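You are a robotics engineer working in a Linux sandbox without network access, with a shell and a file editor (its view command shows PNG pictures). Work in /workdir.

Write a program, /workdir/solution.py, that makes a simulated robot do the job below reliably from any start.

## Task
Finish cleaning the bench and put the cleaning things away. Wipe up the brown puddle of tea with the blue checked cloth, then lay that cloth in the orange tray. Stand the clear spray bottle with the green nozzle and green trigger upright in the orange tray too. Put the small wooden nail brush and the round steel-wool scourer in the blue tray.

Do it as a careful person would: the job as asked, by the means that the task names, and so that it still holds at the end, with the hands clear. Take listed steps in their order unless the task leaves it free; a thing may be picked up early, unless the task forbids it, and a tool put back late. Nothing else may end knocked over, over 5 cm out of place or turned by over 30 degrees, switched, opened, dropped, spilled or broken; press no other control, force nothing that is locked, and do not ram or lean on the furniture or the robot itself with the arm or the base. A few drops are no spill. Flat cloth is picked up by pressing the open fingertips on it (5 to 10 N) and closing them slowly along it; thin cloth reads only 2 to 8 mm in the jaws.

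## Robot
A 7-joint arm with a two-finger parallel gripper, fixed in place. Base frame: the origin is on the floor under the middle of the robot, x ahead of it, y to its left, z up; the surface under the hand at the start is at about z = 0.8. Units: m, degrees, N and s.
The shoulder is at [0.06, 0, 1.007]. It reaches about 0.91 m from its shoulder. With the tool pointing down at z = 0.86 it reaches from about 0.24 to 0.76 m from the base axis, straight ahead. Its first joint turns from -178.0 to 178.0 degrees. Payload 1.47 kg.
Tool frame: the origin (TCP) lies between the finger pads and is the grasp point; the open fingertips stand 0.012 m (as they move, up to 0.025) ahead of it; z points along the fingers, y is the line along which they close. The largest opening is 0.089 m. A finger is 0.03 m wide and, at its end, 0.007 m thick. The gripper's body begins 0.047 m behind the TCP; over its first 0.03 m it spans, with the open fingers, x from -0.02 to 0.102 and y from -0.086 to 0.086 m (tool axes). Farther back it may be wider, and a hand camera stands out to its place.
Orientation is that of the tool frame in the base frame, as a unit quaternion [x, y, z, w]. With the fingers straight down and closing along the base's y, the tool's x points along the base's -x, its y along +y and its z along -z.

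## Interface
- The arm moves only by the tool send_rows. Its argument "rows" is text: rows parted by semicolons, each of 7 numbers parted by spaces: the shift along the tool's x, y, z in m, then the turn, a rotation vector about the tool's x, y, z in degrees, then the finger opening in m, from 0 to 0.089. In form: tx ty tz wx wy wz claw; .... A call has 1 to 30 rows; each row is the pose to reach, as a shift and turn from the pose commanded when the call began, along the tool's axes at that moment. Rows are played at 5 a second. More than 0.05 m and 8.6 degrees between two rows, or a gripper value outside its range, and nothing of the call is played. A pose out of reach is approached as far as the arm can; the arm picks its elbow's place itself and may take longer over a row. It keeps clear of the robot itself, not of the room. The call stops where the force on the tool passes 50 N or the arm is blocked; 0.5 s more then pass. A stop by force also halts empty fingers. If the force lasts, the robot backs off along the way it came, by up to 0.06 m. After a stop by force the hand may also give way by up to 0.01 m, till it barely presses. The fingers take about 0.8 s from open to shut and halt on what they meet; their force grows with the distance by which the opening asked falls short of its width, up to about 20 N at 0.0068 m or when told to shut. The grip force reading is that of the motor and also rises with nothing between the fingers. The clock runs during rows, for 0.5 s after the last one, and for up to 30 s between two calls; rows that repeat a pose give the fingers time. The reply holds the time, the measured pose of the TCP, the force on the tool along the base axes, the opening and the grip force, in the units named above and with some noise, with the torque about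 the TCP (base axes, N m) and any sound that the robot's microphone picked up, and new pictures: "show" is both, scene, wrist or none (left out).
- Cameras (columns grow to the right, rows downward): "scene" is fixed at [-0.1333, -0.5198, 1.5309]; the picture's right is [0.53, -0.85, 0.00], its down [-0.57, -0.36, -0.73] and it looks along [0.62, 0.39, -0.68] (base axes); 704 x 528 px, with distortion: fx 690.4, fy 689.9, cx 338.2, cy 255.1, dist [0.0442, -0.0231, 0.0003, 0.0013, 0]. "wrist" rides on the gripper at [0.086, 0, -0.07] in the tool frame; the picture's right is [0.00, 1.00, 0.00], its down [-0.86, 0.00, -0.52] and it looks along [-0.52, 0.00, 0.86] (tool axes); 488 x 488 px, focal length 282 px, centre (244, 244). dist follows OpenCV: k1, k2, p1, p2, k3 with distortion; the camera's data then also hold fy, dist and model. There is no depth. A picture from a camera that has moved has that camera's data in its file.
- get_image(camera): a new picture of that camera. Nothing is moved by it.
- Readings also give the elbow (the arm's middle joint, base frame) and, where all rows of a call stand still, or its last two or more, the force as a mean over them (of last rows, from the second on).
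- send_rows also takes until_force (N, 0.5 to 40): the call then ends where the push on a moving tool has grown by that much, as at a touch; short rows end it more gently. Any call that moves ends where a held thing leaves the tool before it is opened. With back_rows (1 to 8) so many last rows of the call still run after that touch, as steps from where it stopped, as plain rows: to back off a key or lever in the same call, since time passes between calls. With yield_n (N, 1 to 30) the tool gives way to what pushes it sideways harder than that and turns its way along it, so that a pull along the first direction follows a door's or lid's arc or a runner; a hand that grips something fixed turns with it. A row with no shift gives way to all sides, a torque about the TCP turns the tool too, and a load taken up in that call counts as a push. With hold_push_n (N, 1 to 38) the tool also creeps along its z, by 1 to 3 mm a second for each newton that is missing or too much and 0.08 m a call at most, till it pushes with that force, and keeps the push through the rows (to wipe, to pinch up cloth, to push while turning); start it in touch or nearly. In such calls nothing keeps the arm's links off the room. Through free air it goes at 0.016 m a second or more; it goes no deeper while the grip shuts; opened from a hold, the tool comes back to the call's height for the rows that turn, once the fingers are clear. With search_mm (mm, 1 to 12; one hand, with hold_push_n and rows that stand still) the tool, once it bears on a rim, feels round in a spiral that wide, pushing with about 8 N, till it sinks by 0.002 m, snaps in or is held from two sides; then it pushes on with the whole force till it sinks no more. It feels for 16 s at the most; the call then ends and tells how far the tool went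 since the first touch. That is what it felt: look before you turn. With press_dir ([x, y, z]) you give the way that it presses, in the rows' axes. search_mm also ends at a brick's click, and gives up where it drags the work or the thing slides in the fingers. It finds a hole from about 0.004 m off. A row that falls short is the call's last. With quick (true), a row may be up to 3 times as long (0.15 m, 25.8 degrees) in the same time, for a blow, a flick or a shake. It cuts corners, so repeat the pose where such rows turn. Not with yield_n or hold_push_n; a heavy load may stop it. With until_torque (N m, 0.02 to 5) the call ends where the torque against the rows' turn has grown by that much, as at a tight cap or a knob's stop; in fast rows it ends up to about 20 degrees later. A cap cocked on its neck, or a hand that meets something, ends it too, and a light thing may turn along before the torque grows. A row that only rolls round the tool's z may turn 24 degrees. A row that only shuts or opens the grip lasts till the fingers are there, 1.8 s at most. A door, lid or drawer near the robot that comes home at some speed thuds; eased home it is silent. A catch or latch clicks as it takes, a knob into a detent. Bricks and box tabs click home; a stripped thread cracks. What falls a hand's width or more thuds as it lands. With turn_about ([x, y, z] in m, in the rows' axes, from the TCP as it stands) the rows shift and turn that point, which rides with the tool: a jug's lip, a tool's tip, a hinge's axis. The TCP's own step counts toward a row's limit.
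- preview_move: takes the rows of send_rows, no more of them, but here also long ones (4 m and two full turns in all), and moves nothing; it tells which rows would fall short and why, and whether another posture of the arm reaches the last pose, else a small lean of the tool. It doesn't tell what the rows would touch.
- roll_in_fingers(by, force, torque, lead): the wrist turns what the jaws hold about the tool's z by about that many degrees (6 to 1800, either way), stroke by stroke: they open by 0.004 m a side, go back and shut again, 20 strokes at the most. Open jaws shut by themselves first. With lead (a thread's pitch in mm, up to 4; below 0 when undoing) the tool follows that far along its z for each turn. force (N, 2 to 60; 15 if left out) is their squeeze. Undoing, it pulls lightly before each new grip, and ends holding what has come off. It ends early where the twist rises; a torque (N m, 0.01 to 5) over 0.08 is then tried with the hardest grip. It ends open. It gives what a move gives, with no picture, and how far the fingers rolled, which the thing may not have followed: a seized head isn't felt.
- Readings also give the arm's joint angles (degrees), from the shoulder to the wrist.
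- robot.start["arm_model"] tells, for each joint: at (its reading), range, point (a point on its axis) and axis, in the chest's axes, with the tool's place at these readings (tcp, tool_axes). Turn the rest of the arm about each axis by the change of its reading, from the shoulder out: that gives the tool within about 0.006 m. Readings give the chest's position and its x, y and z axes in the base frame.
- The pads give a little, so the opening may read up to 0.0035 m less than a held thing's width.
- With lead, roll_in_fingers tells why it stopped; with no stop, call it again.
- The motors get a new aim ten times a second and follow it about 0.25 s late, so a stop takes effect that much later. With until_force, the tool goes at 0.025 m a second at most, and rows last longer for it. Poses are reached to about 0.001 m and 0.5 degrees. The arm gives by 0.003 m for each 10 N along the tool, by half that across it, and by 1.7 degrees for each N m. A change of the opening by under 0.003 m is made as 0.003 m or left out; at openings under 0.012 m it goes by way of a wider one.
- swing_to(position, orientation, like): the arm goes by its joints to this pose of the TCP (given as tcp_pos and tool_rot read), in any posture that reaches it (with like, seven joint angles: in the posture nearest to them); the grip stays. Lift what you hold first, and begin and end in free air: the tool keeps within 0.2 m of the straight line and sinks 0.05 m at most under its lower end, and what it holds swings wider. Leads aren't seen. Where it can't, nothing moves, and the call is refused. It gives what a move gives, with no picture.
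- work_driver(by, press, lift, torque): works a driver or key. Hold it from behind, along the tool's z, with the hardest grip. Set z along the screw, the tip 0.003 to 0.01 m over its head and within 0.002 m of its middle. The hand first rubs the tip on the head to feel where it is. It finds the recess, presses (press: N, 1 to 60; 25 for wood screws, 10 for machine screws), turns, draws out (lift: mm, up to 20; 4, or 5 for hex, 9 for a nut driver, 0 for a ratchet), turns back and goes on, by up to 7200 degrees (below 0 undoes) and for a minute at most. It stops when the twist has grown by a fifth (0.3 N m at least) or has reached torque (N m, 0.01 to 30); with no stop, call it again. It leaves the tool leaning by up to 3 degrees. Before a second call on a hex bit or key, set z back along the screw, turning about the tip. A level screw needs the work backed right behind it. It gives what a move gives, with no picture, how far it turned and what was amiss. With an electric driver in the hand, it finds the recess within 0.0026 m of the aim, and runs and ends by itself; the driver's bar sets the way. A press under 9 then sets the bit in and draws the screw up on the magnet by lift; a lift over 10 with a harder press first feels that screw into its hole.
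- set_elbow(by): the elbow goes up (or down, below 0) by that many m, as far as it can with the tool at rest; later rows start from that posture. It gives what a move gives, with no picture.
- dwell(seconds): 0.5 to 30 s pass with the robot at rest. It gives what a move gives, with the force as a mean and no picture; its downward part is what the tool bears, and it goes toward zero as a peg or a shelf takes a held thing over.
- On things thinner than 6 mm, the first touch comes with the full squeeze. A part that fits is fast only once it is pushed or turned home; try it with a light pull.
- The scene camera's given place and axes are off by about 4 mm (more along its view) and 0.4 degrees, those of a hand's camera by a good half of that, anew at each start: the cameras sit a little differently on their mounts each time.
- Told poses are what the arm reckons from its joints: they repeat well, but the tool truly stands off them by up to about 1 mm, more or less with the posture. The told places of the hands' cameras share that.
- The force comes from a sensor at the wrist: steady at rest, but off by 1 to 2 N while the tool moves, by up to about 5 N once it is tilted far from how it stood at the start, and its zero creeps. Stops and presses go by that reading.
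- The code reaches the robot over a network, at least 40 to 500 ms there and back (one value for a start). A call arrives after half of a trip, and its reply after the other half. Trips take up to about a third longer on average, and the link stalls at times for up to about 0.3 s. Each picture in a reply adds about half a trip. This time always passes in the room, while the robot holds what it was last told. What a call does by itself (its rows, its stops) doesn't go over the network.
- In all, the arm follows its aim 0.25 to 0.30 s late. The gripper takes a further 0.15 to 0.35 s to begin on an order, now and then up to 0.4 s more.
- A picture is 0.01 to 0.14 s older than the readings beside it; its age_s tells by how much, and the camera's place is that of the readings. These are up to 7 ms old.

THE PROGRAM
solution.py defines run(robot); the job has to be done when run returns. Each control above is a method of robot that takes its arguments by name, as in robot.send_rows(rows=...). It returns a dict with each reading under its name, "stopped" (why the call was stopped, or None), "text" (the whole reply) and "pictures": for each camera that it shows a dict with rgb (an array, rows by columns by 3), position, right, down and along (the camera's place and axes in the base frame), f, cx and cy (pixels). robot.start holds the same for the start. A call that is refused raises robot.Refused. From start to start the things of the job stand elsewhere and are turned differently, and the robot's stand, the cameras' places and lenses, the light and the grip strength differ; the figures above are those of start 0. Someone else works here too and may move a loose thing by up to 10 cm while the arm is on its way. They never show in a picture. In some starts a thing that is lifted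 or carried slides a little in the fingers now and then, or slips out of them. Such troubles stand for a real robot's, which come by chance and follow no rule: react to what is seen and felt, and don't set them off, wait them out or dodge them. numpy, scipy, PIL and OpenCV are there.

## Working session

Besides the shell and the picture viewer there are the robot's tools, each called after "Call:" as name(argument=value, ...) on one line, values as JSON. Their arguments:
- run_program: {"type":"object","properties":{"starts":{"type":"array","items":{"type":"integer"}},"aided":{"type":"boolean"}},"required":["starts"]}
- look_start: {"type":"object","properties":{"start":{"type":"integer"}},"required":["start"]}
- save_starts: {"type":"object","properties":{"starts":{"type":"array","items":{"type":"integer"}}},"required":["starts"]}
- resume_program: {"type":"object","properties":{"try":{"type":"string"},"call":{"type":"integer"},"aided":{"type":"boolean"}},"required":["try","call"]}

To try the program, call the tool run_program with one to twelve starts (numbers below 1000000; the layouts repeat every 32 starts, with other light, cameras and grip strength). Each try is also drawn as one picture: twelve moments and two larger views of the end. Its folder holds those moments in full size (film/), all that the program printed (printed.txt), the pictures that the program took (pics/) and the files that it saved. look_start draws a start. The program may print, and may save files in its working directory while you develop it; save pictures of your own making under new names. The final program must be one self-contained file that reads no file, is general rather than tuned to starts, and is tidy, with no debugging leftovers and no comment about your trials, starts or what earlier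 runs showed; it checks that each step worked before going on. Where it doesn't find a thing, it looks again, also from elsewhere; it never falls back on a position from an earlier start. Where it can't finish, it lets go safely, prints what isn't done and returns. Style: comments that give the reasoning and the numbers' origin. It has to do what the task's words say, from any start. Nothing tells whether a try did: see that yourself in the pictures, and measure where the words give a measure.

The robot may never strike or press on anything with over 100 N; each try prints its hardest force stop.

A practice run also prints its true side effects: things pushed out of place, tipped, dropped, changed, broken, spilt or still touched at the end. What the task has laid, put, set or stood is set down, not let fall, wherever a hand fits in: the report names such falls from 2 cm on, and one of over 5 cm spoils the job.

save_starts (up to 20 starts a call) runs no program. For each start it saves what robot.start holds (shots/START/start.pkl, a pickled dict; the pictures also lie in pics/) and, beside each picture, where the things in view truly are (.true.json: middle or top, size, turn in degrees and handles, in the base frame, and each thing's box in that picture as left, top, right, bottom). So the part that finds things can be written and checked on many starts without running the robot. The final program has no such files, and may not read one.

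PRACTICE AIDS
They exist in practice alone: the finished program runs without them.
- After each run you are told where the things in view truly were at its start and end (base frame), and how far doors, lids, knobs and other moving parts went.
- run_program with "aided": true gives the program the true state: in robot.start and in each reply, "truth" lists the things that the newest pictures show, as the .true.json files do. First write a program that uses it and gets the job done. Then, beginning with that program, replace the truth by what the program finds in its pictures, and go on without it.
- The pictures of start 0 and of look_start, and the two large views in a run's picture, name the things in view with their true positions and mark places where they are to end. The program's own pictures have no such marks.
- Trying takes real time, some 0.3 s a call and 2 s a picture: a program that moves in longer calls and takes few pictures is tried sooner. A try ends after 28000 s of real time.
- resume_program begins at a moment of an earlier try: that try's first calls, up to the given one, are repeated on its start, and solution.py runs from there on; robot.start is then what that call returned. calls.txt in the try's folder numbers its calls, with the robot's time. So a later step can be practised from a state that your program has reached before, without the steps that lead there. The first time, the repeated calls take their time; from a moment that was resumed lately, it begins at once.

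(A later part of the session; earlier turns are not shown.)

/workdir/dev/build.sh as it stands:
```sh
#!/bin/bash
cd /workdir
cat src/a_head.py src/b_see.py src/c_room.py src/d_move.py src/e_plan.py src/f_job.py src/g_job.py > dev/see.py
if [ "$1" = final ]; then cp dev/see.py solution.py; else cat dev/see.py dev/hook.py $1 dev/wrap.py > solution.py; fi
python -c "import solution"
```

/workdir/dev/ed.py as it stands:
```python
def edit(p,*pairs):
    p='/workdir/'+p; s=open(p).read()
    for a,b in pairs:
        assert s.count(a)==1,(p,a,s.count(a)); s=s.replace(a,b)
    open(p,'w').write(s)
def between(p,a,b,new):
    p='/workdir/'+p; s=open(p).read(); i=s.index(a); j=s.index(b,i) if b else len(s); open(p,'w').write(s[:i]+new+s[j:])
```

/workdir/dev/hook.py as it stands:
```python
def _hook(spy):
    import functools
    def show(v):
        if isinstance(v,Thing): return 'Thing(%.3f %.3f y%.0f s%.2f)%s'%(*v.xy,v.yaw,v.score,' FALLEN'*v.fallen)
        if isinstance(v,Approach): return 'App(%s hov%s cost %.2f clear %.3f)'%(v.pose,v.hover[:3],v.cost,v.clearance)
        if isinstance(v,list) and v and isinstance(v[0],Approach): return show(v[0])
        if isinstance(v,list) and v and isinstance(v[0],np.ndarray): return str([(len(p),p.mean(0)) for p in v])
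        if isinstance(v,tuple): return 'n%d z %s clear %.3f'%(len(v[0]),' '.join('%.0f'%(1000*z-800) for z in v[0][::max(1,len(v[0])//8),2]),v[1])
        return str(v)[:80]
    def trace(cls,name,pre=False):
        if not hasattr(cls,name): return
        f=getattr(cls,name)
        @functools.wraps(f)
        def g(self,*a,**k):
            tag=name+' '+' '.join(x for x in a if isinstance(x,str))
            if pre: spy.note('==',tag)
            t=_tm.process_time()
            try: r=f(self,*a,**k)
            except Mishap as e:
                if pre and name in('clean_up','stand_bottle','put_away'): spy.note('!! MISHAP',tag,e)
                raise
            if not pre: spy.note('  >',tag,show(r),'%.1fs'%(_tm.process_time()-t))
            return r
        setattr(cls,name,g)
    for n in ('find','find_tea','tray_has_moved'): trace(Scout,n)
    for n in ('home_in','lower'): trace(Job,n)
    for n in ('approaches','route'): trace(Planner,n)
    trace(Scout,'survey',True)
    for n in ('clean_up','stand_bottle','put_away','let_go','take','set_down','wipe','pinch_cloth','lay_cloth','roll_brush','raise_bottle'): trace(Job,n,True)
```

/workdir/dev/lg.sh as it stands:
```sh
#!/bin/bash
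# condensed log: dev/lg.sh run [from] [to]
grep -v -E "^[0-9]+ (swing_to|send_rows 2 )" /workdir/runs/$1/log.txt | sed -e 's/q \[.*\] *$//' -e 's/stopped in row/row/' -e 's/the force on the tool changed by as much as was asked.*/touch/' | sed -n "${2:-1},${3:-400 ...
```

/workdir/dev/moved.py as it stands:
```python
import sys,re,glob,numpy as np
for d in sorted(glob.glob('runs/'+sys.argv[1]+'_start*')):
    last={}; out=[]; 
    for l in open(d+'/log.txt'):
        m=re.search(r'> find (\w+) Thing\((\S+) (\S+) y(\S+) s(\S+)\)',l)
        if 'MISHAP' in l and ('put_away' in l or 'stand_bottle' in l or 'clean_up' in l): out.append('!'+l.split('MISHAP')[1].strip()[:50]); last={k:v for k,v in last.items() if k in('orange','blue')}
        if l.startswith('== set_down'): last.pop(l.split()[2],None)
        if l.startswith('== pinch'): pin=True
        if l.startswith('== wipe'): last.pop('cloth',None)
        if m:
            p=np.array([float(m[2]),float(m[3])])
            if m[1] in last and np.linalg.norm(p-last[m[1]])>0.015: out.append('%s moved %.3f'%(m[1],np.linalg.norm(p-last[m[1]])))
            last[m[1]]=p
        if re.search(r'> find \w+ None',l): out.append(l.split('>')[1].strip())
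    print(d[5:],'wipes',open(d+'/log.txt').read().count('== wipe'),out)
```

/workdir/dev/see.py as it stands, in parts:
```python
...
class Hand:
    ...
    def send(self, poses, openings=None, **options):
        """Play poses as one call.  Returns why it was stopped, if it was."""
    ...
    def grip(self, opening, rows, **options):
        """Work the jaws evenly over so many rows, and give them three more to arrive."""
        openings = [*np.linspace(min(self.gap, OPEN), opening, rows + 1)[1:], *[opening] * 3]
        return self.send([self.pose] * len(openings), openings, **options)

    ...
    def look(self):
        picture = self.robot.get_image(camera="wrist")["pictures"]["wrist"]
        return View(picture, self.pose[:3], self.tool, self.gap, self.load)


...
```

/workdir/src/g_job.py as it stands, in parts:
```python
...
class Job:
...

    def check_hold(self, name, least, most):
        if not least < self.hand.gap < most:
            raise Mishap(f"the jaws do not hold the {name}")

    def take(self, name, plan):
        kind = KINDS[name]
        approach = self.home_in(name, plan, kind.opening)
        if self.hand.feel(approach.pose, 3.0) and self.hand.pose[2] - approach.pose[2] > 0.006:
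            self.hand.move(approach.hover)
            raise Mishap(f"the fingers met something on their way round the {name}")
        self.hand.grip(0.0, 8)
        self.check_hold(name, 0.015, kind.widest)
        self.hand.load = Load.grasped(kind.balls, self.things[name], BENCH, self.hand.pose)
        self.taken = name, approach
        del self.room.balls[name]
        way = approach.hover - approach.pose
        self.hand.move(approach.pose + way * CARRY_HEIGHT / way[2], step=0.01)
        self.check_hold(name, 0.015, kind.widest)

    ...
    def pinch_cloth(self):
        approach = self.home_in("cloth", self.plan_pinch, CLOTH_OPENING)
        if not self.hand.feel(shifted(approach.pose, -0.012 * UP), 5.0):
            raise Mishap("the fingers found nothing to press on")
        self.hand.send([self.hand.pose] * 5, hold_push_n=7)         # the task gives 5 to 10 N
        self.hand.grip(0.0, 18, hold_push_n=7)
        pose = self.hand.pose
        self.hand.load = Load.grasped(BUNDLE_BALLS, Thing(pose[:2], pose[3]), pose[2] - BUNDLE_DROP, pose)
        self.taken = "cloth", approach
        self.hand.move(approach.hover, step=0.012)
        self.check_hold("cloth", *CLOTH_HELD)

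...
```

```bash
cd /workdir; dev/lg.sh 022_start9 | grep -v "image wrist" | grep -A70 "== roll" | cut -c1-170
```

```text
== roll_brush 
== take brush
  > find brush Thing(0.591 -0.305 y84 s0.99) FALLEN 0.1s
  > approaches  App([  0.591  -0.308   0.849 -95.624  -2.382   0.   ] hov[ 0.591 -0.308  0.919] cost 0.39 clear 0.021) 0.3s
  > route  n18 z 403 370 336 303 269 236 202 169 136 clear 0.035 0.0s
47 send_rows 19  t 359.8 p [0.5916, -0.3091, 0.92] F [-0.2, -0.1, 0.2] gap 0.0581 
  > find brush Thing(0.587 -0.306 y83 s0.99) FALLEN 0.0s
  > approaches  App([  0.587  -0.308   0.849 -97.331  -1.574   0.   ] hov[ 0.587 -0.309  0.919] cost 0.32 clear 0.024) 0.3s
  > route  n10 z 120 120 120 119 119 119 119 119 119 119 clear 0.039 0.0s
49 send_rows 11  t 364.1 p [0.5876, -0.3094, 0.9181] F [-0.4, 0.0, 0.1] gap 0.0581 
  > home_in brush App([  0.587  -0.308   0.849 -97.331  -1.574   0.   ] hov[ 0.587 -0.309  0.919] cost 0.32 clear 0.024) 0.8s
51 send_rows 14 {'until_force': 3.0} t 368.5 p [0.5867, -0.3084, 0.8482] F [-0.4, -0.1, 0.2] gap 0.0581 
52 send_rows 11  t 373.3 p [0.5867, -0.3085, 0.8487] F [-0.4, 0.0, 0.2] gap 0.0 
!! MISHAP put_away brush the jaws do not hold the brush
== let_go 
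53 send_rows 8  t 377.2 p [0.5867, -0.3085, 0.8487] F [-0.3, -0.1, 0.3] gap 0.0348 
54 send_rows 5  t 379.2 p [0.5861, -0.3098, 0.9091] F [-0.2, -0.2, 0.3] gap 0.0348 
== put_away brush
  > route  n18 z 125 158 190 222 255 287 319 352 384 clear 0.054 0.0s
55 send_rows 19  t 384.0 p [0.5087, -0.2626, 1.1992] F [-0.3, -0.3, 0.2] gap 0.0348 
  > find brush Thing(0.583 -0.234 y81 s0.97) FALLEN 0.1s
  > find brush Thing(0.583 -0.235 y82 s1.00) FALLEN 0.0s
== roll_brush 
== take brush
  > find brush Thing(0.583 -0.234 y83 s0.99) FALLEN 0.1s
  > approaches  App([  0.581  -0.252   0.851 -96.537 -15.863   0.   ] hov[ 0.581 -0.255  0.921] cost 3.29 clear 0.003) 0.3s
  > route  n19 z 397 348 313 292 270 248 226 205 167 121 clear 0.010 0.4s
65 send_rows 28  t 401.8 p [0.5524, -0.2389, 0.9911] F [-0.5, -0.3, 0.0] gap 0.0577 
66 send_rows 4  t 403.7 p [0.5811, -0.2546, 0.9203] F [-0.5, -0.2, -0.2] gap 0.0577 
  > find brush Thing(0.579 -0.243 y81 s0.96) FALLEN 0.0s
  > approaches  App([  0.577  -0.255   0.85  -98.842 -10.396   0.   ] hov[ 0.577 -0.255  0.92 ] cost 1.87 clear 0.006) 0.3s
  > route  n10 z 120 120 120 120 120 120 120 120 120 120 clear 0.023 0.3s
68 send_rows 11  t 408.2 p [0.5774, -0.255, 0.9204] F [-0.3, 0.1, 0.0] gap 0.0577 
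  > home_in brush App([  0.577  -0.255   0.85  -98.842 -10.396   0.   ] hov[ 0.577 -0.255  0.92 ] cost 1.87 clear 0.006) 1.5s
70 send_rows 15 {'until_force': 3.0} t 412.8 p [0.5781, -0.2547, 0.8497] F [-0.4, -0.1, 0.0] gap 0.0577 
71 send_rows 11  t 416.3 p [0.5778, -0.2547, 0.85] F [-0.4, 0.0, 0.1] gap 0.0281 
72 send_rows 3  t 417.9 p [0.5768, -0.2543, 0.8702] F [-0.3, -0.2, -0.3] gap 0.0281 
  > approaches  App([  0.536  -0.257   0.859 -79.945  -5.6    58.57 ] hov[ 0.536 -0.257  0.86 ] cost 0.03 clear 0.044) 1.1s
  > route  n10 z 70 71 72 72 71 69 67 65 62 60 clear 0.031 0.4s
73 send_rows 20  t 424.3 p [0.5361, -0.2571, 0.8594] F [-0.2, -0.6, -0.4] gap 0.0281 
74 send_rows 24 {'until_force': 2.0} t 428.0 p [0.5359, -0.2572, 0.8406] F [0.1, -0.7, 0.4] gap 0.0281 q [-54, 18, 14, 130, 100, 42, -47] STOP row 14: touch
75 send_rows 9  t 431.0 p [0.5356, -0.2571, 0.8404] F [-0.1, -0.6, 0.1] gap 0.034 
76 send_rows 16  t 435.1 p [0.4922, -0.2677, 0.8412] F [-0.2, -0.5, 0.2] gap 0.034 
78 send_rows 6  t 439.2 p [0.4925, -0.2678, 0.8712] F [-0.1, -0.4, 0.0] gap 0.0603 
== put_away brush
  > route  n19 z 89 123 158 192 227 262 296 331 365 400 clear 0.058 0.0s
79 send_rows 28  t 445.8 p [0.4922, -0.2683, 1.1129] F [-0.1, -0.3, 0.0] gap 0.0603 
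80 send_rows 11  t 448.9 p [0.4931, -0.2675, 1.2007] F [-0.3, -0.1, 0.2] gap 0.0603 
  > find brush Thing(0.552 -0.237 y92 s0.87) FALLEN 0.1s
== roll_brush 
== take brush
  > find brush Thing(0.552 -0.238 y92 s0.90) FALLEN 0.1s
  > approaches  App([  0.552  -0.237   0.848 -87.767   0.068   0.   ] hov[ 0.552 -0.237  0.918] cost 0.38 clear 0.018) 0.3s
  > route  n18 z 403 370 336 303 269 236 202 169 135 clear 0.032 0.0s
87 send_rows 19  t 462.0 p [0.5519, -0.2384, 0.9181] F [-0.2, 0.0, 0.2] gap 0.0581 
  > find brush Thing(0.550 -0.243 y92 s0.99) FALLEN 0.0s
  > approaches  App([  0.55   -0.243   0.848 -88.085   0.218   0.   ] hov[ 0.55  -0.243  0.918] cost 0.34 clear 0.020) 0.3s
  > route  n10 z 118 118 118 118 118 118 118 118 118 118 clear 0.039 0.0s
89 send_rows 11  t 466.2 p [0.5505, -0.2417, 0.9189] F [-0.2, 0.3, 0.0] gap 0.0581 
  > home_in brush App([  0.55   -0.243   0.848 -88.085   0.218   0.   ] hov[ 0.55  -0.243  0.918] cost 0.34 clear 0.020) 0.8s
91 send_rows 15 {'until_force': 3.0} t 470.8 p [0.5496, -0.2432, 0.8484] F [-0.3, 0.0, 0.3] gap 0.0581 
92 send_rows 11  t 474.8 p [0.5495, -0.2443, 0.8486] F [-0.3, 0.1, 0.1] gap 0.034 
93 send_rows 3  t 476.3 p [0.5499, -0.2425, 0.8684] F [-0.3, 0.0, -0.6] gap 0.034 
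  > approaches  App([  0.53   -0.245   0.857 -88.776  -0.018  57.835] hov[ 0.529 -0.245  0.858] cost 0.01 clear 0.050) 1.1s
  > route  n10 z 69 70 70 69 68 66 65 62 60 58 clear 0.038 0.4s
94 send_rows 15  t 481.9 p [0.53, -0.2446, 0.8574] F [-0.2, -0.7, -0.3] gap 0.034 
95 send_rows 24 {'until_force': 2.0} t 485.9 p [0.5297, -0.2449, 0.8383] F [-0.3, -0.6, 0.4] gap 0.034 q [-34, 14, -1, 136, 122, 37, -59] STOP row 15: touch
96 send_rows 9  t 488.7 p [0.5298, -0.2449, 0.8383] F [-0.2, -0.7, 0.2] gap 0.04 
97 send_rows 17  t 493.1 p [0.4846, -0.2457, 0.8383] F [0.0, -0.5, 0.2] gap 0.04 
99 send_rows 6  t 497.3 p [0.4839, -0.246, 0.8681] F [-0.1, -0.5, 0.2] gap 0.0599 
== put_away brush
  > route  n20 z 85 118 151 184 217 251 284 317 350 383 clear 0.060 0.0s
100 send_rows 28  t 503.9 p [0.4848, -0.2451, 1.101] F [-0.1, -0.3, 0.1] gap 0.0599 
101 send_rows 13  t 507.4 p [0.4836, -0.2467, 1.1995] F [-0.1, -0.1, 0.3] gap 0.0599 
  > find brush Thing(0.551 -0.238 y-89 s1.00) 0.1s
  > find blue Thing(0.765 -0.041 y-90 s0.89) 0.0s
  > approaches  App([ 0.726 -0.073  0.834 15.898  5.083  3.126] hov[ 0.723 -0.076  0.904] cost 0.22 clear 0.021) 1.5s
  > approaches  App([ 0.799 -0.093  0.834 51.35  20.356 -3.349] hov[ 0.789 -0.102  0.904] cost 1.16 clear 0.019) 1.7s
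== take brush
  > find brush Thing(0.551 -0.238 y-90 s1.00) 0.1s
  > approaches  App([  0.551  -0.233   0.832 -89.533  22.045   0.703] hov[ 0.55  -0.2    0.912] cost 0.31 clear 0.022) 0.8s
  > route  n18 z 403 369 334 300 266 232 197 163 129 clear 0.043 0.0s
114 send_rows 19  t 532.8 p [0.5509, -0.2004, 0.9123] F [-0.3, 0.1, 0.1] gap 0.0581 
  > home_in brush App([  0.548  -0.233   0.832 -89.533  22.045   0.703] hov[ 0.547 -0.2    0.912] cost 0.31 clear 0.022) 0.9s
117 send_rows 18 {'until_force': 3.0} t 539.3 p [0.5479, -0.2325, 0.8316] F [-0.4, 0.2, 0.1] gap 0.0581 
118 send_rows 11  t 543.5 p [0.5482, -0.2322, 0.8319] F [-0.2, -0.1, 0.2] gap 0.0359 
119 send_rows 4  t 545.3 p [0.548, -0.2242, 0.8513] F [-0.2, -0.2, -0.4] gap 0.0359 
  > approaches  App([ 0.794 -0.093  0.837 54.621 21.583 -4.658] hov[ 0.784 -0.102  0.907] cost 0.93 clear 0.021) 1.8s
== set_down brush
  > route  n22 z 52 52 52 52 52 53 66 91 101 106 107 clear 0.012 0.8s
120 send_rows 28  t 554.4 p [0.5575, -0.1966, 0.8533] F [-0.4, -0.3, -0.6] gap 0.0359 
121 send_rows 17  t 558.9 p [0.7841, -0.1023, 0.9058] F [-0.5, -0.1, -0.6] gap 0.0359 
  > tray_has_moved blue False 0.1s
123 send_rows 9 {'until_force': 2.0} t 562.4 p [0.7896, -0.0969, 0.8611] F [-0.4, -0.2, -0.6] gap 0.0359 
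124 send_rows 14 {'until_force': 2.0} t 565.5 p [0.7936, -0.0931, 0.8369] F [-0.3, 0.2, 0.2] gap 0.0359 q [-29, 58, 30, 63, -9, 51, -63] STOP row 11: touch
  > lower  0.0002528219005902832 0.0s
125 send_rows 9  t 568.7 p [0.7936, -0.0932, 0.8368] F [-0.3, -0.1, 0.1] gap 0.0514 
126 send_rows 7  t 571.0 p [0.7843, -0.102, 0.9063] F [-0.2, 0.0, -0.1] gap 0.0514 
== put_away brush
  > route  n19 z 112 123 166 213 233 254 275 307 358 400 clear 0.033 0.4s
127 send_rows 27  t 577.8 p [0.5741, -0.0707, 1.2002] F [-0.3, 0.0, 0.0] gap 0.0514 
  > find brush Thing(0.802 -0.091 y53 s1.00) 0.1s
real 139
```

```bash
cd /workdir; cat > /tmp/e.py <<'EOF'
import sys; sys.path.insert(0,'dev')
from ed import *
p='src/g_job.py'
edit(p,('''        self.hand.grip(0.0, 8)
''','''        self.check_place(name)
        self.hand.grip(0.0, 8)
'''),
('''        self.hand.send([self.hand.pose] * 5, hold_push_n=7) ''','''        self.check_place("cloth")
        self.hand.send([self.hand.pose] * 5, hold_push_n=7) '''),
('''    def check_hold(self, name, least, most):''','''    def check_place(self, name):
        self.hand.look()

    def check_hold(self, name, least, most):'''))
edit('dev/hook.py',("'roll_brush',","'roll_brush','check_place',"))
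EOF
python /tmp/e.py; dev/build.sh && echo built
```

```text
built
```

Call:
run_program(starts=[26,29,30,31,21,28,12,7])

```text
start 26: the program ran to its end; ended at 355 s after 189 calls; force stops 0; side effects: none; picture: runs/023_start26/film.png
truly, at the start (base frame, m): checked cloth middle [0.367, -0.229, 0.803], its own corners [[0.434, -0.291, 0.805], [0.437, -0.287, 0.806], [0.419, -0.289, 0.809], [0.418, -0.284, 0.808]], 26% lying open; tray top [0.406, 0.174, 0.804], turned -10.0 degrees; green-topped spray bottle middle [0.35, -0.41, 0.907], turned -90.0 degrees; nail brush middle [0.458, -0.398, 0.817], turned -165.0 degrees; tray top [0.76, 0.01, 0.804], turned -90.0 degrees; steel scourer middle [0.622, -0.399, 0.817], turned 63.0 degrees; plastic tray middle [0.406, 0.174, 0.826], turned -10.0 degrees; checked cloth middle [0.461, 0.174, 0.807], its own corners [[0.533, 0.229, 0.809], [0.53, 0.233, 0.81], [0.53, 0.215, 0.813], [0.524, 0.214, 0.813]], 27% lying open; spray head middle [0.771, 0.072, 0.945], turned -97.0 degrees; blue nozzle middle [0.778, 0.123, 1.068], turned to 0.0 degrees (shut 0.0, open 90.0); blue trigger middle [0.778, 0.124, 1.032], turned to -0.0 degrees (shut 0.0, open 30.0); blue-topped spray bottle middle [0.771, 0.069, 0.911], turned -97.0 degrees; measuring jug middle [0.725, 0.25, 0.872], turned 110.0 degrees; green nozzle middle [0.35, -0.356, 1.064], turned to 0.0 degrees (shut 0.0, open 90.0); green trigger middle [0.35, -0.355, 1.028], turned to -0.0 degrees (shut 0.0, open 30.0)
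truly, at the end (base frame, m): checked cloth middle [0.346, 0.131, 0.819], its own corners [[0.289, 0.148, 0.806], [0.292, 0.145, 0.805], [0.28, 0.127, 0.82], [0.287, 0.125, 0.82]], 11% lying open; tray top [0.406, 0.174, 0.804], turned -10.0 degrees; green-topped spray bottle middle [0.355, 0.219, 0.911], turned 10.0 degrees; nail brush middle [0.798, -0.041, 0.821], turned -122.0 degrees; tray top [0.76, 0.01, 0.804], turned -90.0 degrees; steel scourer middle [0.722, -0.03, 0.821], turned 24.0 degrees; spray head middle [0.771, 0.072, 0.945], turned -97.0 degrees; blue nozzle middle [0.778, 0.123, 1.068], turned to 0.0 degrees (shut 0.0, open 90.0); blue trigger middle [0.778, 0.124, 1.032], turned to -0.0 degrees (shut 0.0, open 30.0); blue-topped spray bottle middle [0.771, 0.069, 0.911], turned -97.0 degrees; kitchen cleaner trigger middle [0.817, -0.286, 1.025], turned to -0.0 degrees (shut 0.0, open 20.0); soap dispenser pump middle [0.91, -0.2, 0.958], slid to -0.0 (shut 0.0, open 0.013); spray head middle [0.352, 0.219, 0.945], turned 10.0 degrees; plastic tray middle [0.76, 0.01, 0.826], turned -90.0 degrees; green nozzle middle [0.302, 0.21, 1.068], turned to 0.0 degrees (shut 0.0, open 90.0); sponge middle [0.69, -0.21, 0.816]
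truly, parts that move: blue nozzle turns from 0 (shut) to 90 (open) degrees: 0 at the start, 0 to 0 on the way, 0 at the end; blue trigger turns from 0 (shut) to 30 (open) degrees: -0 at the start, -0 to -0 on the way, -0 at the end; green nozzle turns from 0 (shut) to 90 (open) degrees: 0 at the start, 0 to 0 on the way, 0 at the end; green trigger turns from 0 (shut) to 30 (open) degrees: -0 at the start, -0 to -0 on the way, -0 at the end; right double base unit door turns from 0 (shut) to 108 (open) degrees: 0 at the start, 0 to 0 on the way, 0 at the end; left double base unit door turns from 0 (shut) to 108 (open) degrees: 0 at the start, 0 to 0 on the way, 0 at the end; top drawer slides from 0 (shut) to 475 (open) mm: 0 at the start, 0 to 0 on the way, 0 at the end; kitchen cleaner trigger turns from 0 (shut) to 20 (open) degrees: -0 at the start, -0 to -0 on the way, -0 at the end
All done.

start 29: the program ran to its end; ended at 415 s after 212 calls; force stops 0; side effects: none; picture: runs/023_start29/film.png
truly, at the start (base frame, m): checked cloth middle [0.367, -0.279, 0.803], its own corners [[0.434, -0.341, 0.805], [0.437, -0.337, 0.806], [0.419, -0.339, 0.809], [0.418, -0.334, 0.808]], 26% lying open; tray top [0.394, 0.183, 0.804], turned 75.0 degrees; green-topped spray bottle middle [0.35, -0.46, 0.907], turned -90.0 degrees; nail brush middle [0.531, -0.208, 0.817], turned -61.0 degrees; tray top [0.796, -0.061, 0.804], turned -174.0 degrees; steel scourer middle [0.525, -0.446, 0.817], turned 3.0 degrees; green nozzle middle [0.35, -0.406, 1.064], turned to 0.0 degrees (shut 0.0, open 90.0); green trigger middle [0.35, -0.405, 1.028], turned to -0.0 degrees (shut 0.0, open 30.0); spray head middle [0.35, -0.458, 0.941],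 turned -90.0 degrees
truly, at the end (base frame, m): checked cloth middle [0.433, 0.117, 0.819], its own corners [[0.408, 0.062, 0.806], [0.41, 0.064, 0.805], [0.432, 0.052, 0.819], [0.433, 0.057, 0.819]], 12% lying open; tray top [0.394, 0.183, 0.804], turned 75.0 degrees; green-topped spray bottle middle [0.346, 0.134, 0.911], turned 6.0 degrees; nail brush middle [0.765, -0.106, 0.821], turned -15.0 degrees; tray top [0.796, -0.061, 0.804], turned -174.0 degrees; steel scourer middle [0.758, -0.028, 0.821], turned 7.0 degrees; spray head middle [0.859, -0.066, 0.945], turned 179.0 degrees; blue nozzle middle [0.91, -0.066, 1.068], turned to 0.0 degrees (shut 0.0, open 90.0); blue trigger middle [0.911, -0.066, 1.032], turned to -0.0 degrees (shut 0.0, open 30.0); blue-topped spray bottle middle [0.856, -0.066, 0.911], turned 179.0 degrees; spray head middle [0.344, 0.133, 0.945], turned 6.0 degrees; kitchen cleaner trigger middle [0.817, -0.336, 1.025], turned to -0.0 degrees (shut 0.0, open 20.0); measuring jug middle [0.725, 0.2, 0.872], turned 110.0 degrees; green nozzle middle [0.293, 0.128, 1.068], turned to 0.0 degrees (shut 0.0, open 90.0); plastic tray middle [0.796, -0.061, 0.826], turned -174.0 degrees; soap dispenser pump middle [0.91, -0.25, 0.958], slid to -0.0 (shut 0.0, open 0.013)
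truly, parts that move: green nozzle turns from 0 (shut) to 90 (open) degrees: 0 at the start, 0 to 0 on the way, 0 at the end; green trigger turns from 0 (shut) to 30 (open) degrees: -0 at the start, -0 to -0 on the way, -0 at the end; kitchen cleaner trigger turns from 0 (shut) to 20 (open) degrees: -0 at the start, -0 to -0 on the way, -0 at the end; blue nozzle turns from 0 (shut) to 90 (open) degrees: 0 at the start, 0 to 0 on the way, 0 at the end; blue trigger turns from 0 (shut) to 30 (open) degrees: -0 at the start, -0 to -0 on the way, -0 at the end; soap dispenser pump slides from 0 (shut) to 13 (open) mm: -0 at the start, -0 to -0 on the way, -0 at the end
While trying to put the nail brush in the blue tray: the jaws do not hold the brush
All done.

start 30: the program ran to its end; ended at 349 s after 190 calls; force stops 0; side effects: none; picture: runs/023_start30/film.png
truly, at the start (base frame, m): checked cloth middle [0.417, -0.229, 0.803], its own corners [[0.484, -0.291, 0.805], [0.487, -0.287, 0.806], [0.469, -0.289, 0.809], [0.468, -0.284, 0.808]], 26% lying open; tray top [0.418, 0.166, 0.804], turned -173.0 degrees; green-topped spray bottle middle [0.4, -0.41, 0.907], turned -90.0 degrees; nail brush middle [0.558, -0.477, 0.817], turned 56.0 degrees; tray top [0.81, 0.01, 0.804], turned -90.0 degrees; steel scourer middle [0.726, -0.386, 0.817], turned -110.0 degrees; green nozzle middle [0.4, -0.356, 1.064], turned to 0.0 degrees (shut 0.0, open 90.0); green trigger middle [0.4, -0.356, 1.028], turned to -0.0 degrees (shut 0.0, open 30.0); spray head middle [0.4, -0.408, 0.941], turned -90.0 degrees; plastic tray middle [0.418, 0.166, 0.826], turned -173.0 degrees; sponge middle [0.74, -0.21, 0.816]; checked cloth middle [0.366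, 0.149, 0.807], its own corners [[0.314, 0.074, 0.809], [0.318, 0.072, 0.81], [0.313, 0.089, 0.813], [0.318, 0.091, 0.813]], 27% lying open; spray head middle [0.821, 0.072, 0.945], turned -97.0 degrees
truly, at the end (base frame, m): checked cloth middle [0.461, 0.231, 0.819], its own corners [[0.407, 0.207, 0.817], [0.41, 0.204, 0.818], [0.404, 0.207, 0.819], [0.41, 0.196, 0.826]], 11% lying open; tray top [0.418, 0.166, 0.804], turned -173.0 degrees; green-topped spray bottle middle [0.484, 0.138, 0.911], turned -17.0 degrees; nail brush middle [0.844, -0.052, 0.821], turned -137.0 degrees; tray top [0.81, 0.01, 0.804], turned -90.0 degrees; steel scourer middle [0.77, -0.015, 0.821], turned -67.0 degrees; spray head middle [0.821, 0.072, 0.945], turned -97.0 degrees; blue nozzle middle [0.828, 0.123, 1.068], turned to 0.0 degrees (shut 0.0, open 90.0); blue trigger middle [0.828, 0.124, 1.032], turned to -0.0 degrees (shut 0.0, open 30.0); spray head middle [0.482, 0.139, 0.945], turned -17.0 degrees; green nozzle middle [0.433, 0.154, 1.068], turned to 0.0 degrees (shut 0.0, open 90.0); green trigger middle [0.432, 0.154, 1.032], turned to -0.0 degrees (shut 0.0, open 30.0); blue-topped spray bottle middle [0.821, 0.069, 0.911], turned -97.0 degrees; kitchen cleaner trigger middle [0.867, -0.286, 1.025], turned to -0.0 degrees (shut 0.0, open 20.0); plastic tray middle [0.81, 0.01, 0.826], turned -90.0 degrees; soap dispenser pump middle [0.96, -0.2, 0.958], slid to -0.0 (shut 0.0, open 0.013)
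truly, parts that move: green nozzle turns from 0 (shut) to 90 (open) degrees: 0 at the start, 0 to 0 on the way, 0 at the end; green trigger turns from 0 (shut) to 30 (open) degrees: -0 at the start, -0 to -0 on the way, -0 at the end; blue nozzle turns from 0 (shut) to 90 (open) degrees: 0 at the start, 0 to 0 on the way, 0 at the end; right double base unit door turns from 0 (shut) to 108 (open) degrees: 0 at the start, 0 to 0 on the way, 0 at the end; left double base unit door turns from 0 (shut) to 108 (open) degrees: 0 at the start, 0 to 0 on the way, 0 at the end; top drawer slides from 0 (shut) to 475 (open) mm: 0 at the start, 0 to 0 on the way, 0 at the end; second drawer slides from 0 (shut) to 475 (open) mm: 0 at the start, 0 to 0 on the way, 0 at the end; kitchen cleaner trigger turns from 0 (shut) to 20 (open) degrees: -0 at the start, -0 to -0 on the way, -0 at the end
All done.

start 31: the program ran to its end; ended at 399 s after 190 calls; force stops 0; side effects: none; picture: runs/023_start31/film.png
truly, at the start (base frame, m): checked cloth middle [0.317, -0.279, 0.803], its own corners [[0.384, -0.341, 0.805], [0.387, -0.337, 0.806], [0.369, -0.339, 0.809], [0.368, -0.334, 0.808]], 26% lying open; tray top [0.403, 0.206, 0.804], turned 90.0 degrees; green-topped spray bottle middle [0.3, -0.46, 0.907], turned -90.0 degrees; nail brush middle [0.44, -0.197, 0.817], turned 128.0 degrees; tray top [0.71, -0.04, 0.804], turned -90.0 degrees; steel scourer middle [0.564, -0.403, 0.817], turned -110.0 degrees; green nozzle middle [0.3, -0.406, 1.064], turned to 0.0 degrees (shut 0.0, open 90.0); green trigger middle [0.3, -0.405, 1.028], turned to -0.0 degrees (shut 0.0, open 30.0); spray head middle [0.3, -0.458, 0.941], turned -90.0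 degrees; sponge middle [0.64, -0.26, 0.816]; kitchen cleaner trigger middle [0.767, -0.336, 1.025], turned to -0.0 degrees (shut 0.0, open 20.0); spray head middle [0.721, 0.022, 0.945], turned -97.0 degrees; kitchen cleaner middle [0.78, -0.37, 0.935], turned -70.0 degrees
truly, at the end (base frame, m): checked cloth middle [0.462, 0.159, 0.817], its own corners [[0.463, 0.099, 0.806], [0.468, 0.1, 0.805], [0.483, 0.098, 0.822], [0.483, 0.103, 0.823]], 12% lying open; tray top [0.403, 0.206, 0.804], turned 90.0 degrees; green-topped spray bottle middle [0.374, 0.153, 0.911], turned 15.0 degrees; nail brush middle [0.759, -0.088, 0.821], turned -121.0 degrees; tray top [0.71, -0.04, 0.804], turned -90.0 degrees; steel scourer middle [0.676, -0.075, 0.821], turned -60.0 degrees; spray head middle [0.721, 0.022, 0.945], turned -97.0 degrees; blue nozzle middle [0.728, 0.073, 1.068], turned to 0.0 degrees (shut 0.0, open 90.0); blue trigger middle [0.728, 0.074, 1.032], turned to -0.0 degrees (shut 0.0, open 30.0); spray head middle [0.372, 0.152, 0.945], turned 15.0 degrees; blue-topped spray bottle middle [0.721, 0.019, 0.911], turned -97.0 degrees; green nozzle middle [0.322, 0.139, 1.068], turned to 0.0 degrees (shut 0.0, open 90.0); kitchen cleaner trigger middle [0.767, -0.336, 1.025], turned to -0.0 degrees (shut 0.0, open 20.0); green trigger middle [0.321, 0.139, 1.032], turned to -0.0 degrees (shut 0.0, open 30.0); soap dispenser pump middle [0.86, -0.25, 0.958], slid to -0.0 (shut 0.0, open 0.013); plastic tray middle [0.71, -0.04, 0.826], turned -90.0 degrees
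truly, parts that move: green nozzle turns from 0 (shut) to 90 (open) degrees: 0 at the start, 0 to 0 on the way, 0 at the end; green trigger turns from 0 (shut) to 30 (open) degrees: -0 at the start, -0 to -0 on the way, -0 at the end; kitchen cleaner trigger turns from 0 (shut) to 20 (open) degrees: -0 at the start, -0 to -0 on the way, -0 at the end; blue nozzle turns from 0 (shut) to 90 (open) degrees: 0 at the start, 0 to 0 on the way, 0 at the end; blue trigger turns from 0 (shut) to 30 (open) degrees: -0 at the start, -0 to -0 on the way, -0 at the end; right double base unit door turns from 0 (shut) to 108 (open) degrees: 0 at the start, 0 to 0 on the way, 0 at the end; left double base unit door turns from 0 (shut) to 108 (open) degrees: 0 at the start, 0 to 0 on the way, 0 at the end; top drawer slides from 0 (shut) to 475 (open) mm: 0 at the start, 0 to 0 on the way, 0 at the end
All done.

start 21: the program ran to its end; ended at 450 s after 217 calls; force stops 0; side effects: nail brush was let fall 3 cm into its place; picture: runs/023_start21/film.png
truly, at the start (base frame, m): checked cloth middle [0.421, 0.169, 0.803], its own corners [[0.512, 0.172, 0.805], [0.512, 0.177, 0.806], [0.501, 0.163, 0.809], [0.496, 0.166, 0.808]], 26% lying open; tray top [0.172, 0.503, 0.804], turned -138.0 degrees; green-topped spray bottle middle [0.537, 0.029, 0.907], turned -45.0 degrees; nail brush middle [0.433, 0.364, 0.817], turned -164.0 degrees; tray top [0.534, 0.594, 0.804], turned 34.0 degrees; steel scourer middle [0.665, 0.075, 0.817], turned -45.0 degrees; green nozzle middle [0.499, 0.066, 1.064], turned to 0.0 degrees (shut 0.0, open 90.0); green trigger middle [0.499, 0.067, 1.028], turned to -0.0 degrees (shut 0.0, open 30.0); spray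 head middle [0.536, 0.03, 0.941], turned -45.0 degrees; blue nozzle middle [0.431, 0.545, 1.068], turned to 0.0 degrees (shut 0.0, open 90.0); blue trigger middle [0.431, 0.544, 1.032], turned to -0.0 degrees (shut 0.0, open 30.0); spray head middle [0.477, 0.569, 0.945], turned 27.0 degrees
truly, at the end (base frame, m): checked cloth middle [0.168, 0.584, 0.817], its own corners [[0.214, 0.628, 0.805], [0.209, 0.63, 0.805], [0.206, 0.639, 0.823], [0.202, 0.635, 0.825]], 10% lying open; tray top [0.172, 0.503, 0.804], turned -138.0 degrees; green-topped spray bottle middle [0.243, 0.526, 0.911], turned 24.0 degrees; nail brush middle [0.526, 0.524, 0.821], turned -97.0 degrees; tray top [0.534, 0.594, 0.804], turned 34.0 degrees; steel scourer middle [0.601, 0.619, 0.821], turned -32.0 degrees; blue nozzle middle [0.432, 0.545, 1.068], turned to 0.0 degrees (shut 0.0, open 90.0); spray head middle [0.476, 0.571, 0.945], turned 30.0 degrees; blue trigger middle [0.431, 0.545, 1.032], turned to -0.0 degrees (shut 0.0, open 30.0); spray head middle [0.241, 0.525, 0.945], turned 24.0 degrees; green nozzle middle [0.194, 0.504, 1.068], turned to 0.0 degrees (shut 0.0, open 90.0); green trigger middle [0.193, 0.504, 1.032], turned to -0.0 degrees (shut 0.0, open 30.0); blue-topped spray bottle middle [0.478, 0.572, 0.911], turned 30.0 degrees; kitchen cleaner trigger middle [0.78, 0.447, 1.025], turned to -0.0 degrees (shut 0.0, open 20.0); plastic tray middle [0.534, 0.594, 0.826], turned 34.0 degrees; soap dispenser pump middle [0.785, 0.573, 0.958], slid to -0.0 (shut 0.0, open 0.013)
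truly, parts that move: green nozzle turns from 0 (shut) to 90 (open) degrees: 0 at the start, 0 to 0 on the way, 0 at the end; green trigger turns from 0 (shut) to 30 (open) degrees: -0 at the start, -0 to -0 on the way, -0 at the end; blue nozzle turns from 0 (shut) to 90 (open) degrees: 0 at the start, 0 to 0 on the way, 0 at the end; blue trigger turns from 0 (shut) to 30 (open) degrees: -0 at the start, -0 to -0 on the way, -0 at the end; kitchen cleaner trigger turns from 0 (shut) to 20 (open) degrees: -0 at the start, -0 to -0 on the way, -0 at the end; soap dispenser pump slides from 0 (shut) to 13 (open) mm: -0 at the start, -0 to -0 on the way, -0 at the end
While trying to put the nail brush in the blue tray: the jaws do not hold the brush
All done.

start 28: the program ran to its end; ended at 353 s after 192 calls; force stops 0; side effects: none; picture: runs/023_start28/film.png
truly, at the start (base frame, m): checked cloth middle [0.317, -0.229, 0.803], its own corners [[0.384, -0.291, 0.805], [0.387, -0.287, 0.806], [0.369, -0.289, 0.809], [0.368, -0.284, 0.808]], 26% lying open; tray top [0.28, 0.255, 0.804], turned 74.0 degrees; green-topped spray bottle middle [0.3, -0.41, 0.907], turned -90.0 degrees; nail brush middle [0.454, -0.201, 0.817], turned -86.0 degrees; tray top [0.735, -0.006, 0.804], turned -4.0 degrees; steel scourer middle [0.418, -0.416, 0.817], turned 40.0 degrees; blue trigger middle [0.623, 0.018, 1.032], turned to -0.0 degrees (shut 0.0, open 30.0); blue nozzle middle [0.623, 0.018, 1.068], turned to 0.0 degrees (shut 0.0, open 90.0); spray head middle [0.674, 0.009, 0.945], turned -11.0 degrees; blue-topped spray bottle middle [0.676, 0.008, 0.911], turned -11.0 degrees; plastic tray middle [0.28, 0.255, 0.826], turned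 74.0 degrees; green trigger middle [0.3, -0.355, 1.028], turned to -0.0 degrees (shut 0.0, open 30.0); green nozzle middle [0.3, -0.356, 1.064], turned to 0.0 degrees (shut 0.0, open 90.0); checked cloth middle [0.285, 0.31, 0.807], its own corners [[0.238, 0.387, 0.809], [0.235, 0.385, 0.81], [0.252, 0.382, 0.813], [0.252, 0.377, 0.813]], 27% lying open; measuring jug middle [0.675, 0.25, 0.872], turned 110.0 degrees; sponge middle [0.64, -0.21, 0.816]
truly, at the end (base frame, m): checked cloth middle [0.314, 0.194, 0.819], its own corners [[0.331, 0.272, 0.814], [0.326, 0.27, 0.815], [0.339, 0.265, 0.83], [0.339, 0.259, 0.831]], 13% lying open; tray top [0.28, 0.255, 0.804], turned 74.0 degrees; green-topped spray bottle middle [0.222, 0.22, 0.911], turned 7.0 degrees; nail brush middle [0.819, 0.038, 0.821], turned 61.0 degrees; tray top [0.735, -0.006, 0.804], turned -4.0 degrees; steel scourer middle [0.772, -0.043, 0.821], turned -179.0 degrees; blue nozzle middle [0.623, 0.018, 1.068], turned to 0.0 degrees (shut 0.0, open 90.0); spray head middle [0.674, 0.009, 0.945], turned -10.0 degrees; blue trigger middle [0.623, 0.019, 1.032], turned to -0.0 degrees (shut 0.0, open 30.0); blue-topped spray bottle middle [0.676, 0.009, 0.911], turned -10.0 degrees; kitchen cleaner trigger middle [0.767, -0.286, 1.025], turned to -0.0 degrees (shut 0.0, open 20.0); soap dispenser pump middle [0.86, -0.2, 0.958], slid to -0.0 (shut 0.0, open 0.013); plastic tray middle [0.735, -0.006, 0.826], turned -4.0 degrees; sponge middle [0.64, -0.21, 0.816]; measuring jug middle [0.675, 0.25, 0.872], turned 110.0 degrees
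truly, parts that move: blue trigger turns from 0 (shut) to 30 (open) degrees: -0 at the start, -0 to -0 on the way, -0 at the end; blue nozzle turns from 0 (shut) to 90 (open) degrees: 0 at the start, 0 to 0 on the way, 0 at the end; green trigger turns from 0 (shut) to 30 (open) degrees: -0 at the start, -0 to -0 on the way, -0 at the end; green nozzle turns from 0 (shut) to 90 (open) degrees: 0 at the start, 0 to 0 on the way, 0 at the end; kitchen cleaner trigger turns from 0 (shut) to 20 (open) degrees: -0 at the start, -0 to -0 on the way, -0 at the end; soap dispenser pump slides from 0 (shut) to 13 (open) mm: -0 at the start, -0 to -0 on the way, -0 at the end
All done.

start 12: the program ran to its end; ended at 436 s after 189 calls; force stops 0; side effects: none; picture: runs/023_start12/film.png
truly, at the start (base frame, m): checked cloth middle [0.367, -0.229, 0.803], its own corners [[0.434, -0.291, 0.805], [0.437, -0.287, 0.806], [0.419, -0.289, 0.809], [0.418, -0.284, 0.808]], 26% lying open; tray top [0.389, 0.212, 0.804], turned 140.0 degrees; green-topped spray bottle middle [0.35, -0.41, 0.907], turned -90.0 degrees; nail brush middle [0.531, -0.228, 0.817], turned 157.0 degrees; tray top [0.729, -0.008, 0.804], turned 170.0 degrees; steel scourer middle [0.614, -0.382, 0.817], turned 64.0 degrees; green nozzle middle [0.35, -0.356, 1.064], turned to 0.0 degrees (shut 0.0, open 90.0); green trigger middle [0.35, -0.355, 1.028], turned to -0.0 degrees (shut 0.0, open 30.0); spray head middle [0.35, -0.408, 0.941], turned -90.0 degrees; spray head middle [0.788, -0.03, 0.945], turned 163.0 degrees; plastic tray middle [0.389, 0.212, 0.826], turned 140.0 degrees; checked cloth middle [0.341, 0.239, 0.807], its own corners [[0.251, 0.227,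 0.809], [0.252, 0.223, 0.81], [0.261, 0.238, 0.813], [0.266, 0.236, 0.813]], 27% lying open
truly, at the end (base frame, m): checked cloth middle [0.466, 0.216, 0.82], its own corners [[0.409, 0.27, 0.808], [0.41, 0.265, 0.808], [0.414, 0.268, 0.828], [0.42, 0.266, 0.829]], 12% lying open; tray top [0.389, 0.212, 0.804], turned 140.0 degrees; green-topped spray bottle middle [0.4, 0.14, 0.911], turned 24.0 degrees; nail brush middle [0.672, -0.043, 0.821], turned 146.0 degrees; tray top [0.729, -0.008, 0.804], turned 170.0 degrees; steel scourer middle [0.693, 0.03, 0.821], turned 115.0 degrees; spray head middle [0.788, -0.03, 0.945], turned 163.0 degrees; blue nozzle middle [0.837, -0.044, 1.068], turned to 0.0 degrees (shut 0.0, open 90.0); spray head middle [0.398, 0.139, 0.945], turned 24.0 degrees; green nozzle middle [0.351, 0.118, 1.068], turned to 0.0 degrees (shut 0.0, open 90.0); green trigger middle [0.35, 0.118, 1.032], turned to -0.0 degrees (shut 0.0, open 30.0); blue-topped spray bottle middle [0.786, -0.029, 0.911], turned 163.0 degrees; plastic tray middle [0.729, -0.008, 0.826], turned 170.0 degrees; kitchen cleaner trigger middle [0.817, -0.286, 1.025], turned to -0.0 degrees (shut 0.0, open 20.0); measuring jug middle [0.725, 0.25, 0.872], turned 110.0 degrees
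truly, parts that move: green nozzle turns from 0 (shut) to 90 (open) degrees: 0 at the start, 0 to 0 on the way, 0 at the end; green trigger turns from 0 (shut) to 30 (open) degrees: -0 at the start, -0 to -0 on the way, -0 at the end; blue nozzle turns from 0 (shut) to 90 (open) degrees: 0 at the start, 0 to 0 on the way, 0 at the end; right double base unit door turns from 0 (shut) to 108 (open) degrees: 0 at the start, 0 to 0 on the way, 0 at the end; left double base unit door turns from 0 (shut) to 108 (open) degrees: 0 at the start, 0 to 0 on the way, 0 at the end; second drawer slides from 0 (shut) to 475 (open) mm: 0 at the start, 0 to 0 on the way, 0 at the end; kitchen cleaner trigger turns from 0 (shut) to 20 (open) degrees: -0 at the start, -0 to -0 on the way, -0 at the end; soap dispenser pump slides from 0 (shut) to 13 (open) mm: -0 at the start, -0 to -0 on the way, -0 at the end
All done.

start 7: the program ran to its end; ended at 377 s after 197 calls; force stops 0; side effects: none; picture: runs/023_start7/film.png
truly, at the start (base frame, m): checked cloth middle [0.367, -0.229, 0.803], its own corners [[0.434, -0.291, 0.805], [0.437, -0.287, 0.806], [0.419, -0.289, 0.809], [0.418, -0.284, 0.808]], 26% lying open; tray top [0.47, 0.212, 0.804], turned -169.0 degrees; green-topped spray bottle middle [0.35, -0.41, 0.907], turned -90.0 degrees; nail brush middle [0.57, -0.329, 0.817], turned -50.0 degrees; tray top [0.76, 0.01, 0.804], turned -90.0 degrees; steel scourer middle [0.724, -0.344, 0.817], turned -177.0 degrees; green nozzle middle [0.35, -0.356, 1.064], turned to 0.0 degrees (shut 0.0, open 90.0); green trigger middle [0.35, -0.355, 1.028], turned to -0.0 degrees (shut 0.0, open 30.0); spray head middle [0.35, -0.408, 0.941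], turned -90.0 degrees
truly, at the end (base frame, m): checked cloth middle [0.509, 0.273, 0.817], its own corners [[0.442, 0.269, 0.805], [0.445, 0.266, 0.805], [0.443, 0.26, 0.83], [0.448, 0.259, 0.831]], 11% lying open; tray top [0.47, 0.212, 0.804], turned -169.0 degrees; green-topped spray bottle middle [0.536, 0.183, 0.911], turned -11.0 degrees; nail brush middle [0.799, -0.03, 0.821], turned 50.0 degrees; tray top [0.807, 0.017, 0.804], turned -77.0 degrees; steel scourer middle [0.755, 0.009, 0.821], turned -42.0 degrees; spray head middle [0.804, 0.08, 0.945], turned -84.0 degrees; blue nozzle middle [0.799, 0.131, 1.068], turned to 0.0 degrees (shut 0.0, open 90.0); blue trigger middle [0.798, 0.131, 1.032], turned to -0.0 degrees (shut 0.0, open 30.0); spray head middle [0.533, 0.183, 0.945], turned -11.0 degrees; green nozzle middle [0.483, 0.193, 1.068], turned to 0.0 degrees (shut 0.0, open 90.0); green trigger middle [0.482, 0.193, 1.032], turned to -0.0 degrees (shut 0.0, open 30.0); blue-topped spray bottle middle [0.804, 0.077, 0.911], turned -84.0 degrees; kitchen cleaner trigger middle [0.817, -0.286, 1.025], turned to -0.0 degrees (shut 0.0, open 20.0); soap dispenser pump middle [0.91, -0.2, 0.958], slid to -0.0 (shut 0.0, open 0.013); measuring jug middle [0.725, 0.25, 0.872], turned 110.0 degrees
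truly, parts that move: green nozzle turns from 0 (shut) to 90 (open) degrees: 0 at the start, 0 to 0 on the way, 0 at the end; green trigger turns from 0 (shut) to 30 (open) degrees: -0 at the start, -0 to -0 on the way, -0 at the end; blue nozzle turns from 0 (shut) to 90 (open) degrees: 0 at the start, 0 to 0 on the way, 0 at the end; blue trigger turns from 0 (shut) to 30 (open) degrees: -0 at the start, -0 to -0 on the way, -0 at the end; kitchen cleaner trigger turns from 0 (shut) to 20 (open) degrees: -0 at the start, -0 to -0 on the way, -0 at the end; soap dispenser pump slides from 0 (shut) to 13 (open) mm: -0 at the start, -0 to -0 on the way, -0 at the end
All done.
```

```bash
cd /workdir; python dev/moved.py 023
```

```text
023_start12 wipes 1 []
023_start21 wipes 1 ['!put_away brush the jaws do not hold the brush']
023_start26 wipes 1 []
023_start28 wipes 1 ['find scourer None 0.1s']
023_start29 wipes 1 ['!put_away brush the jaws do not hold the brush']
023_start30 wipes 1 []
023_start31 wipes 1 []
023_start7 wipes 1 ['blue moved 0.046']
```

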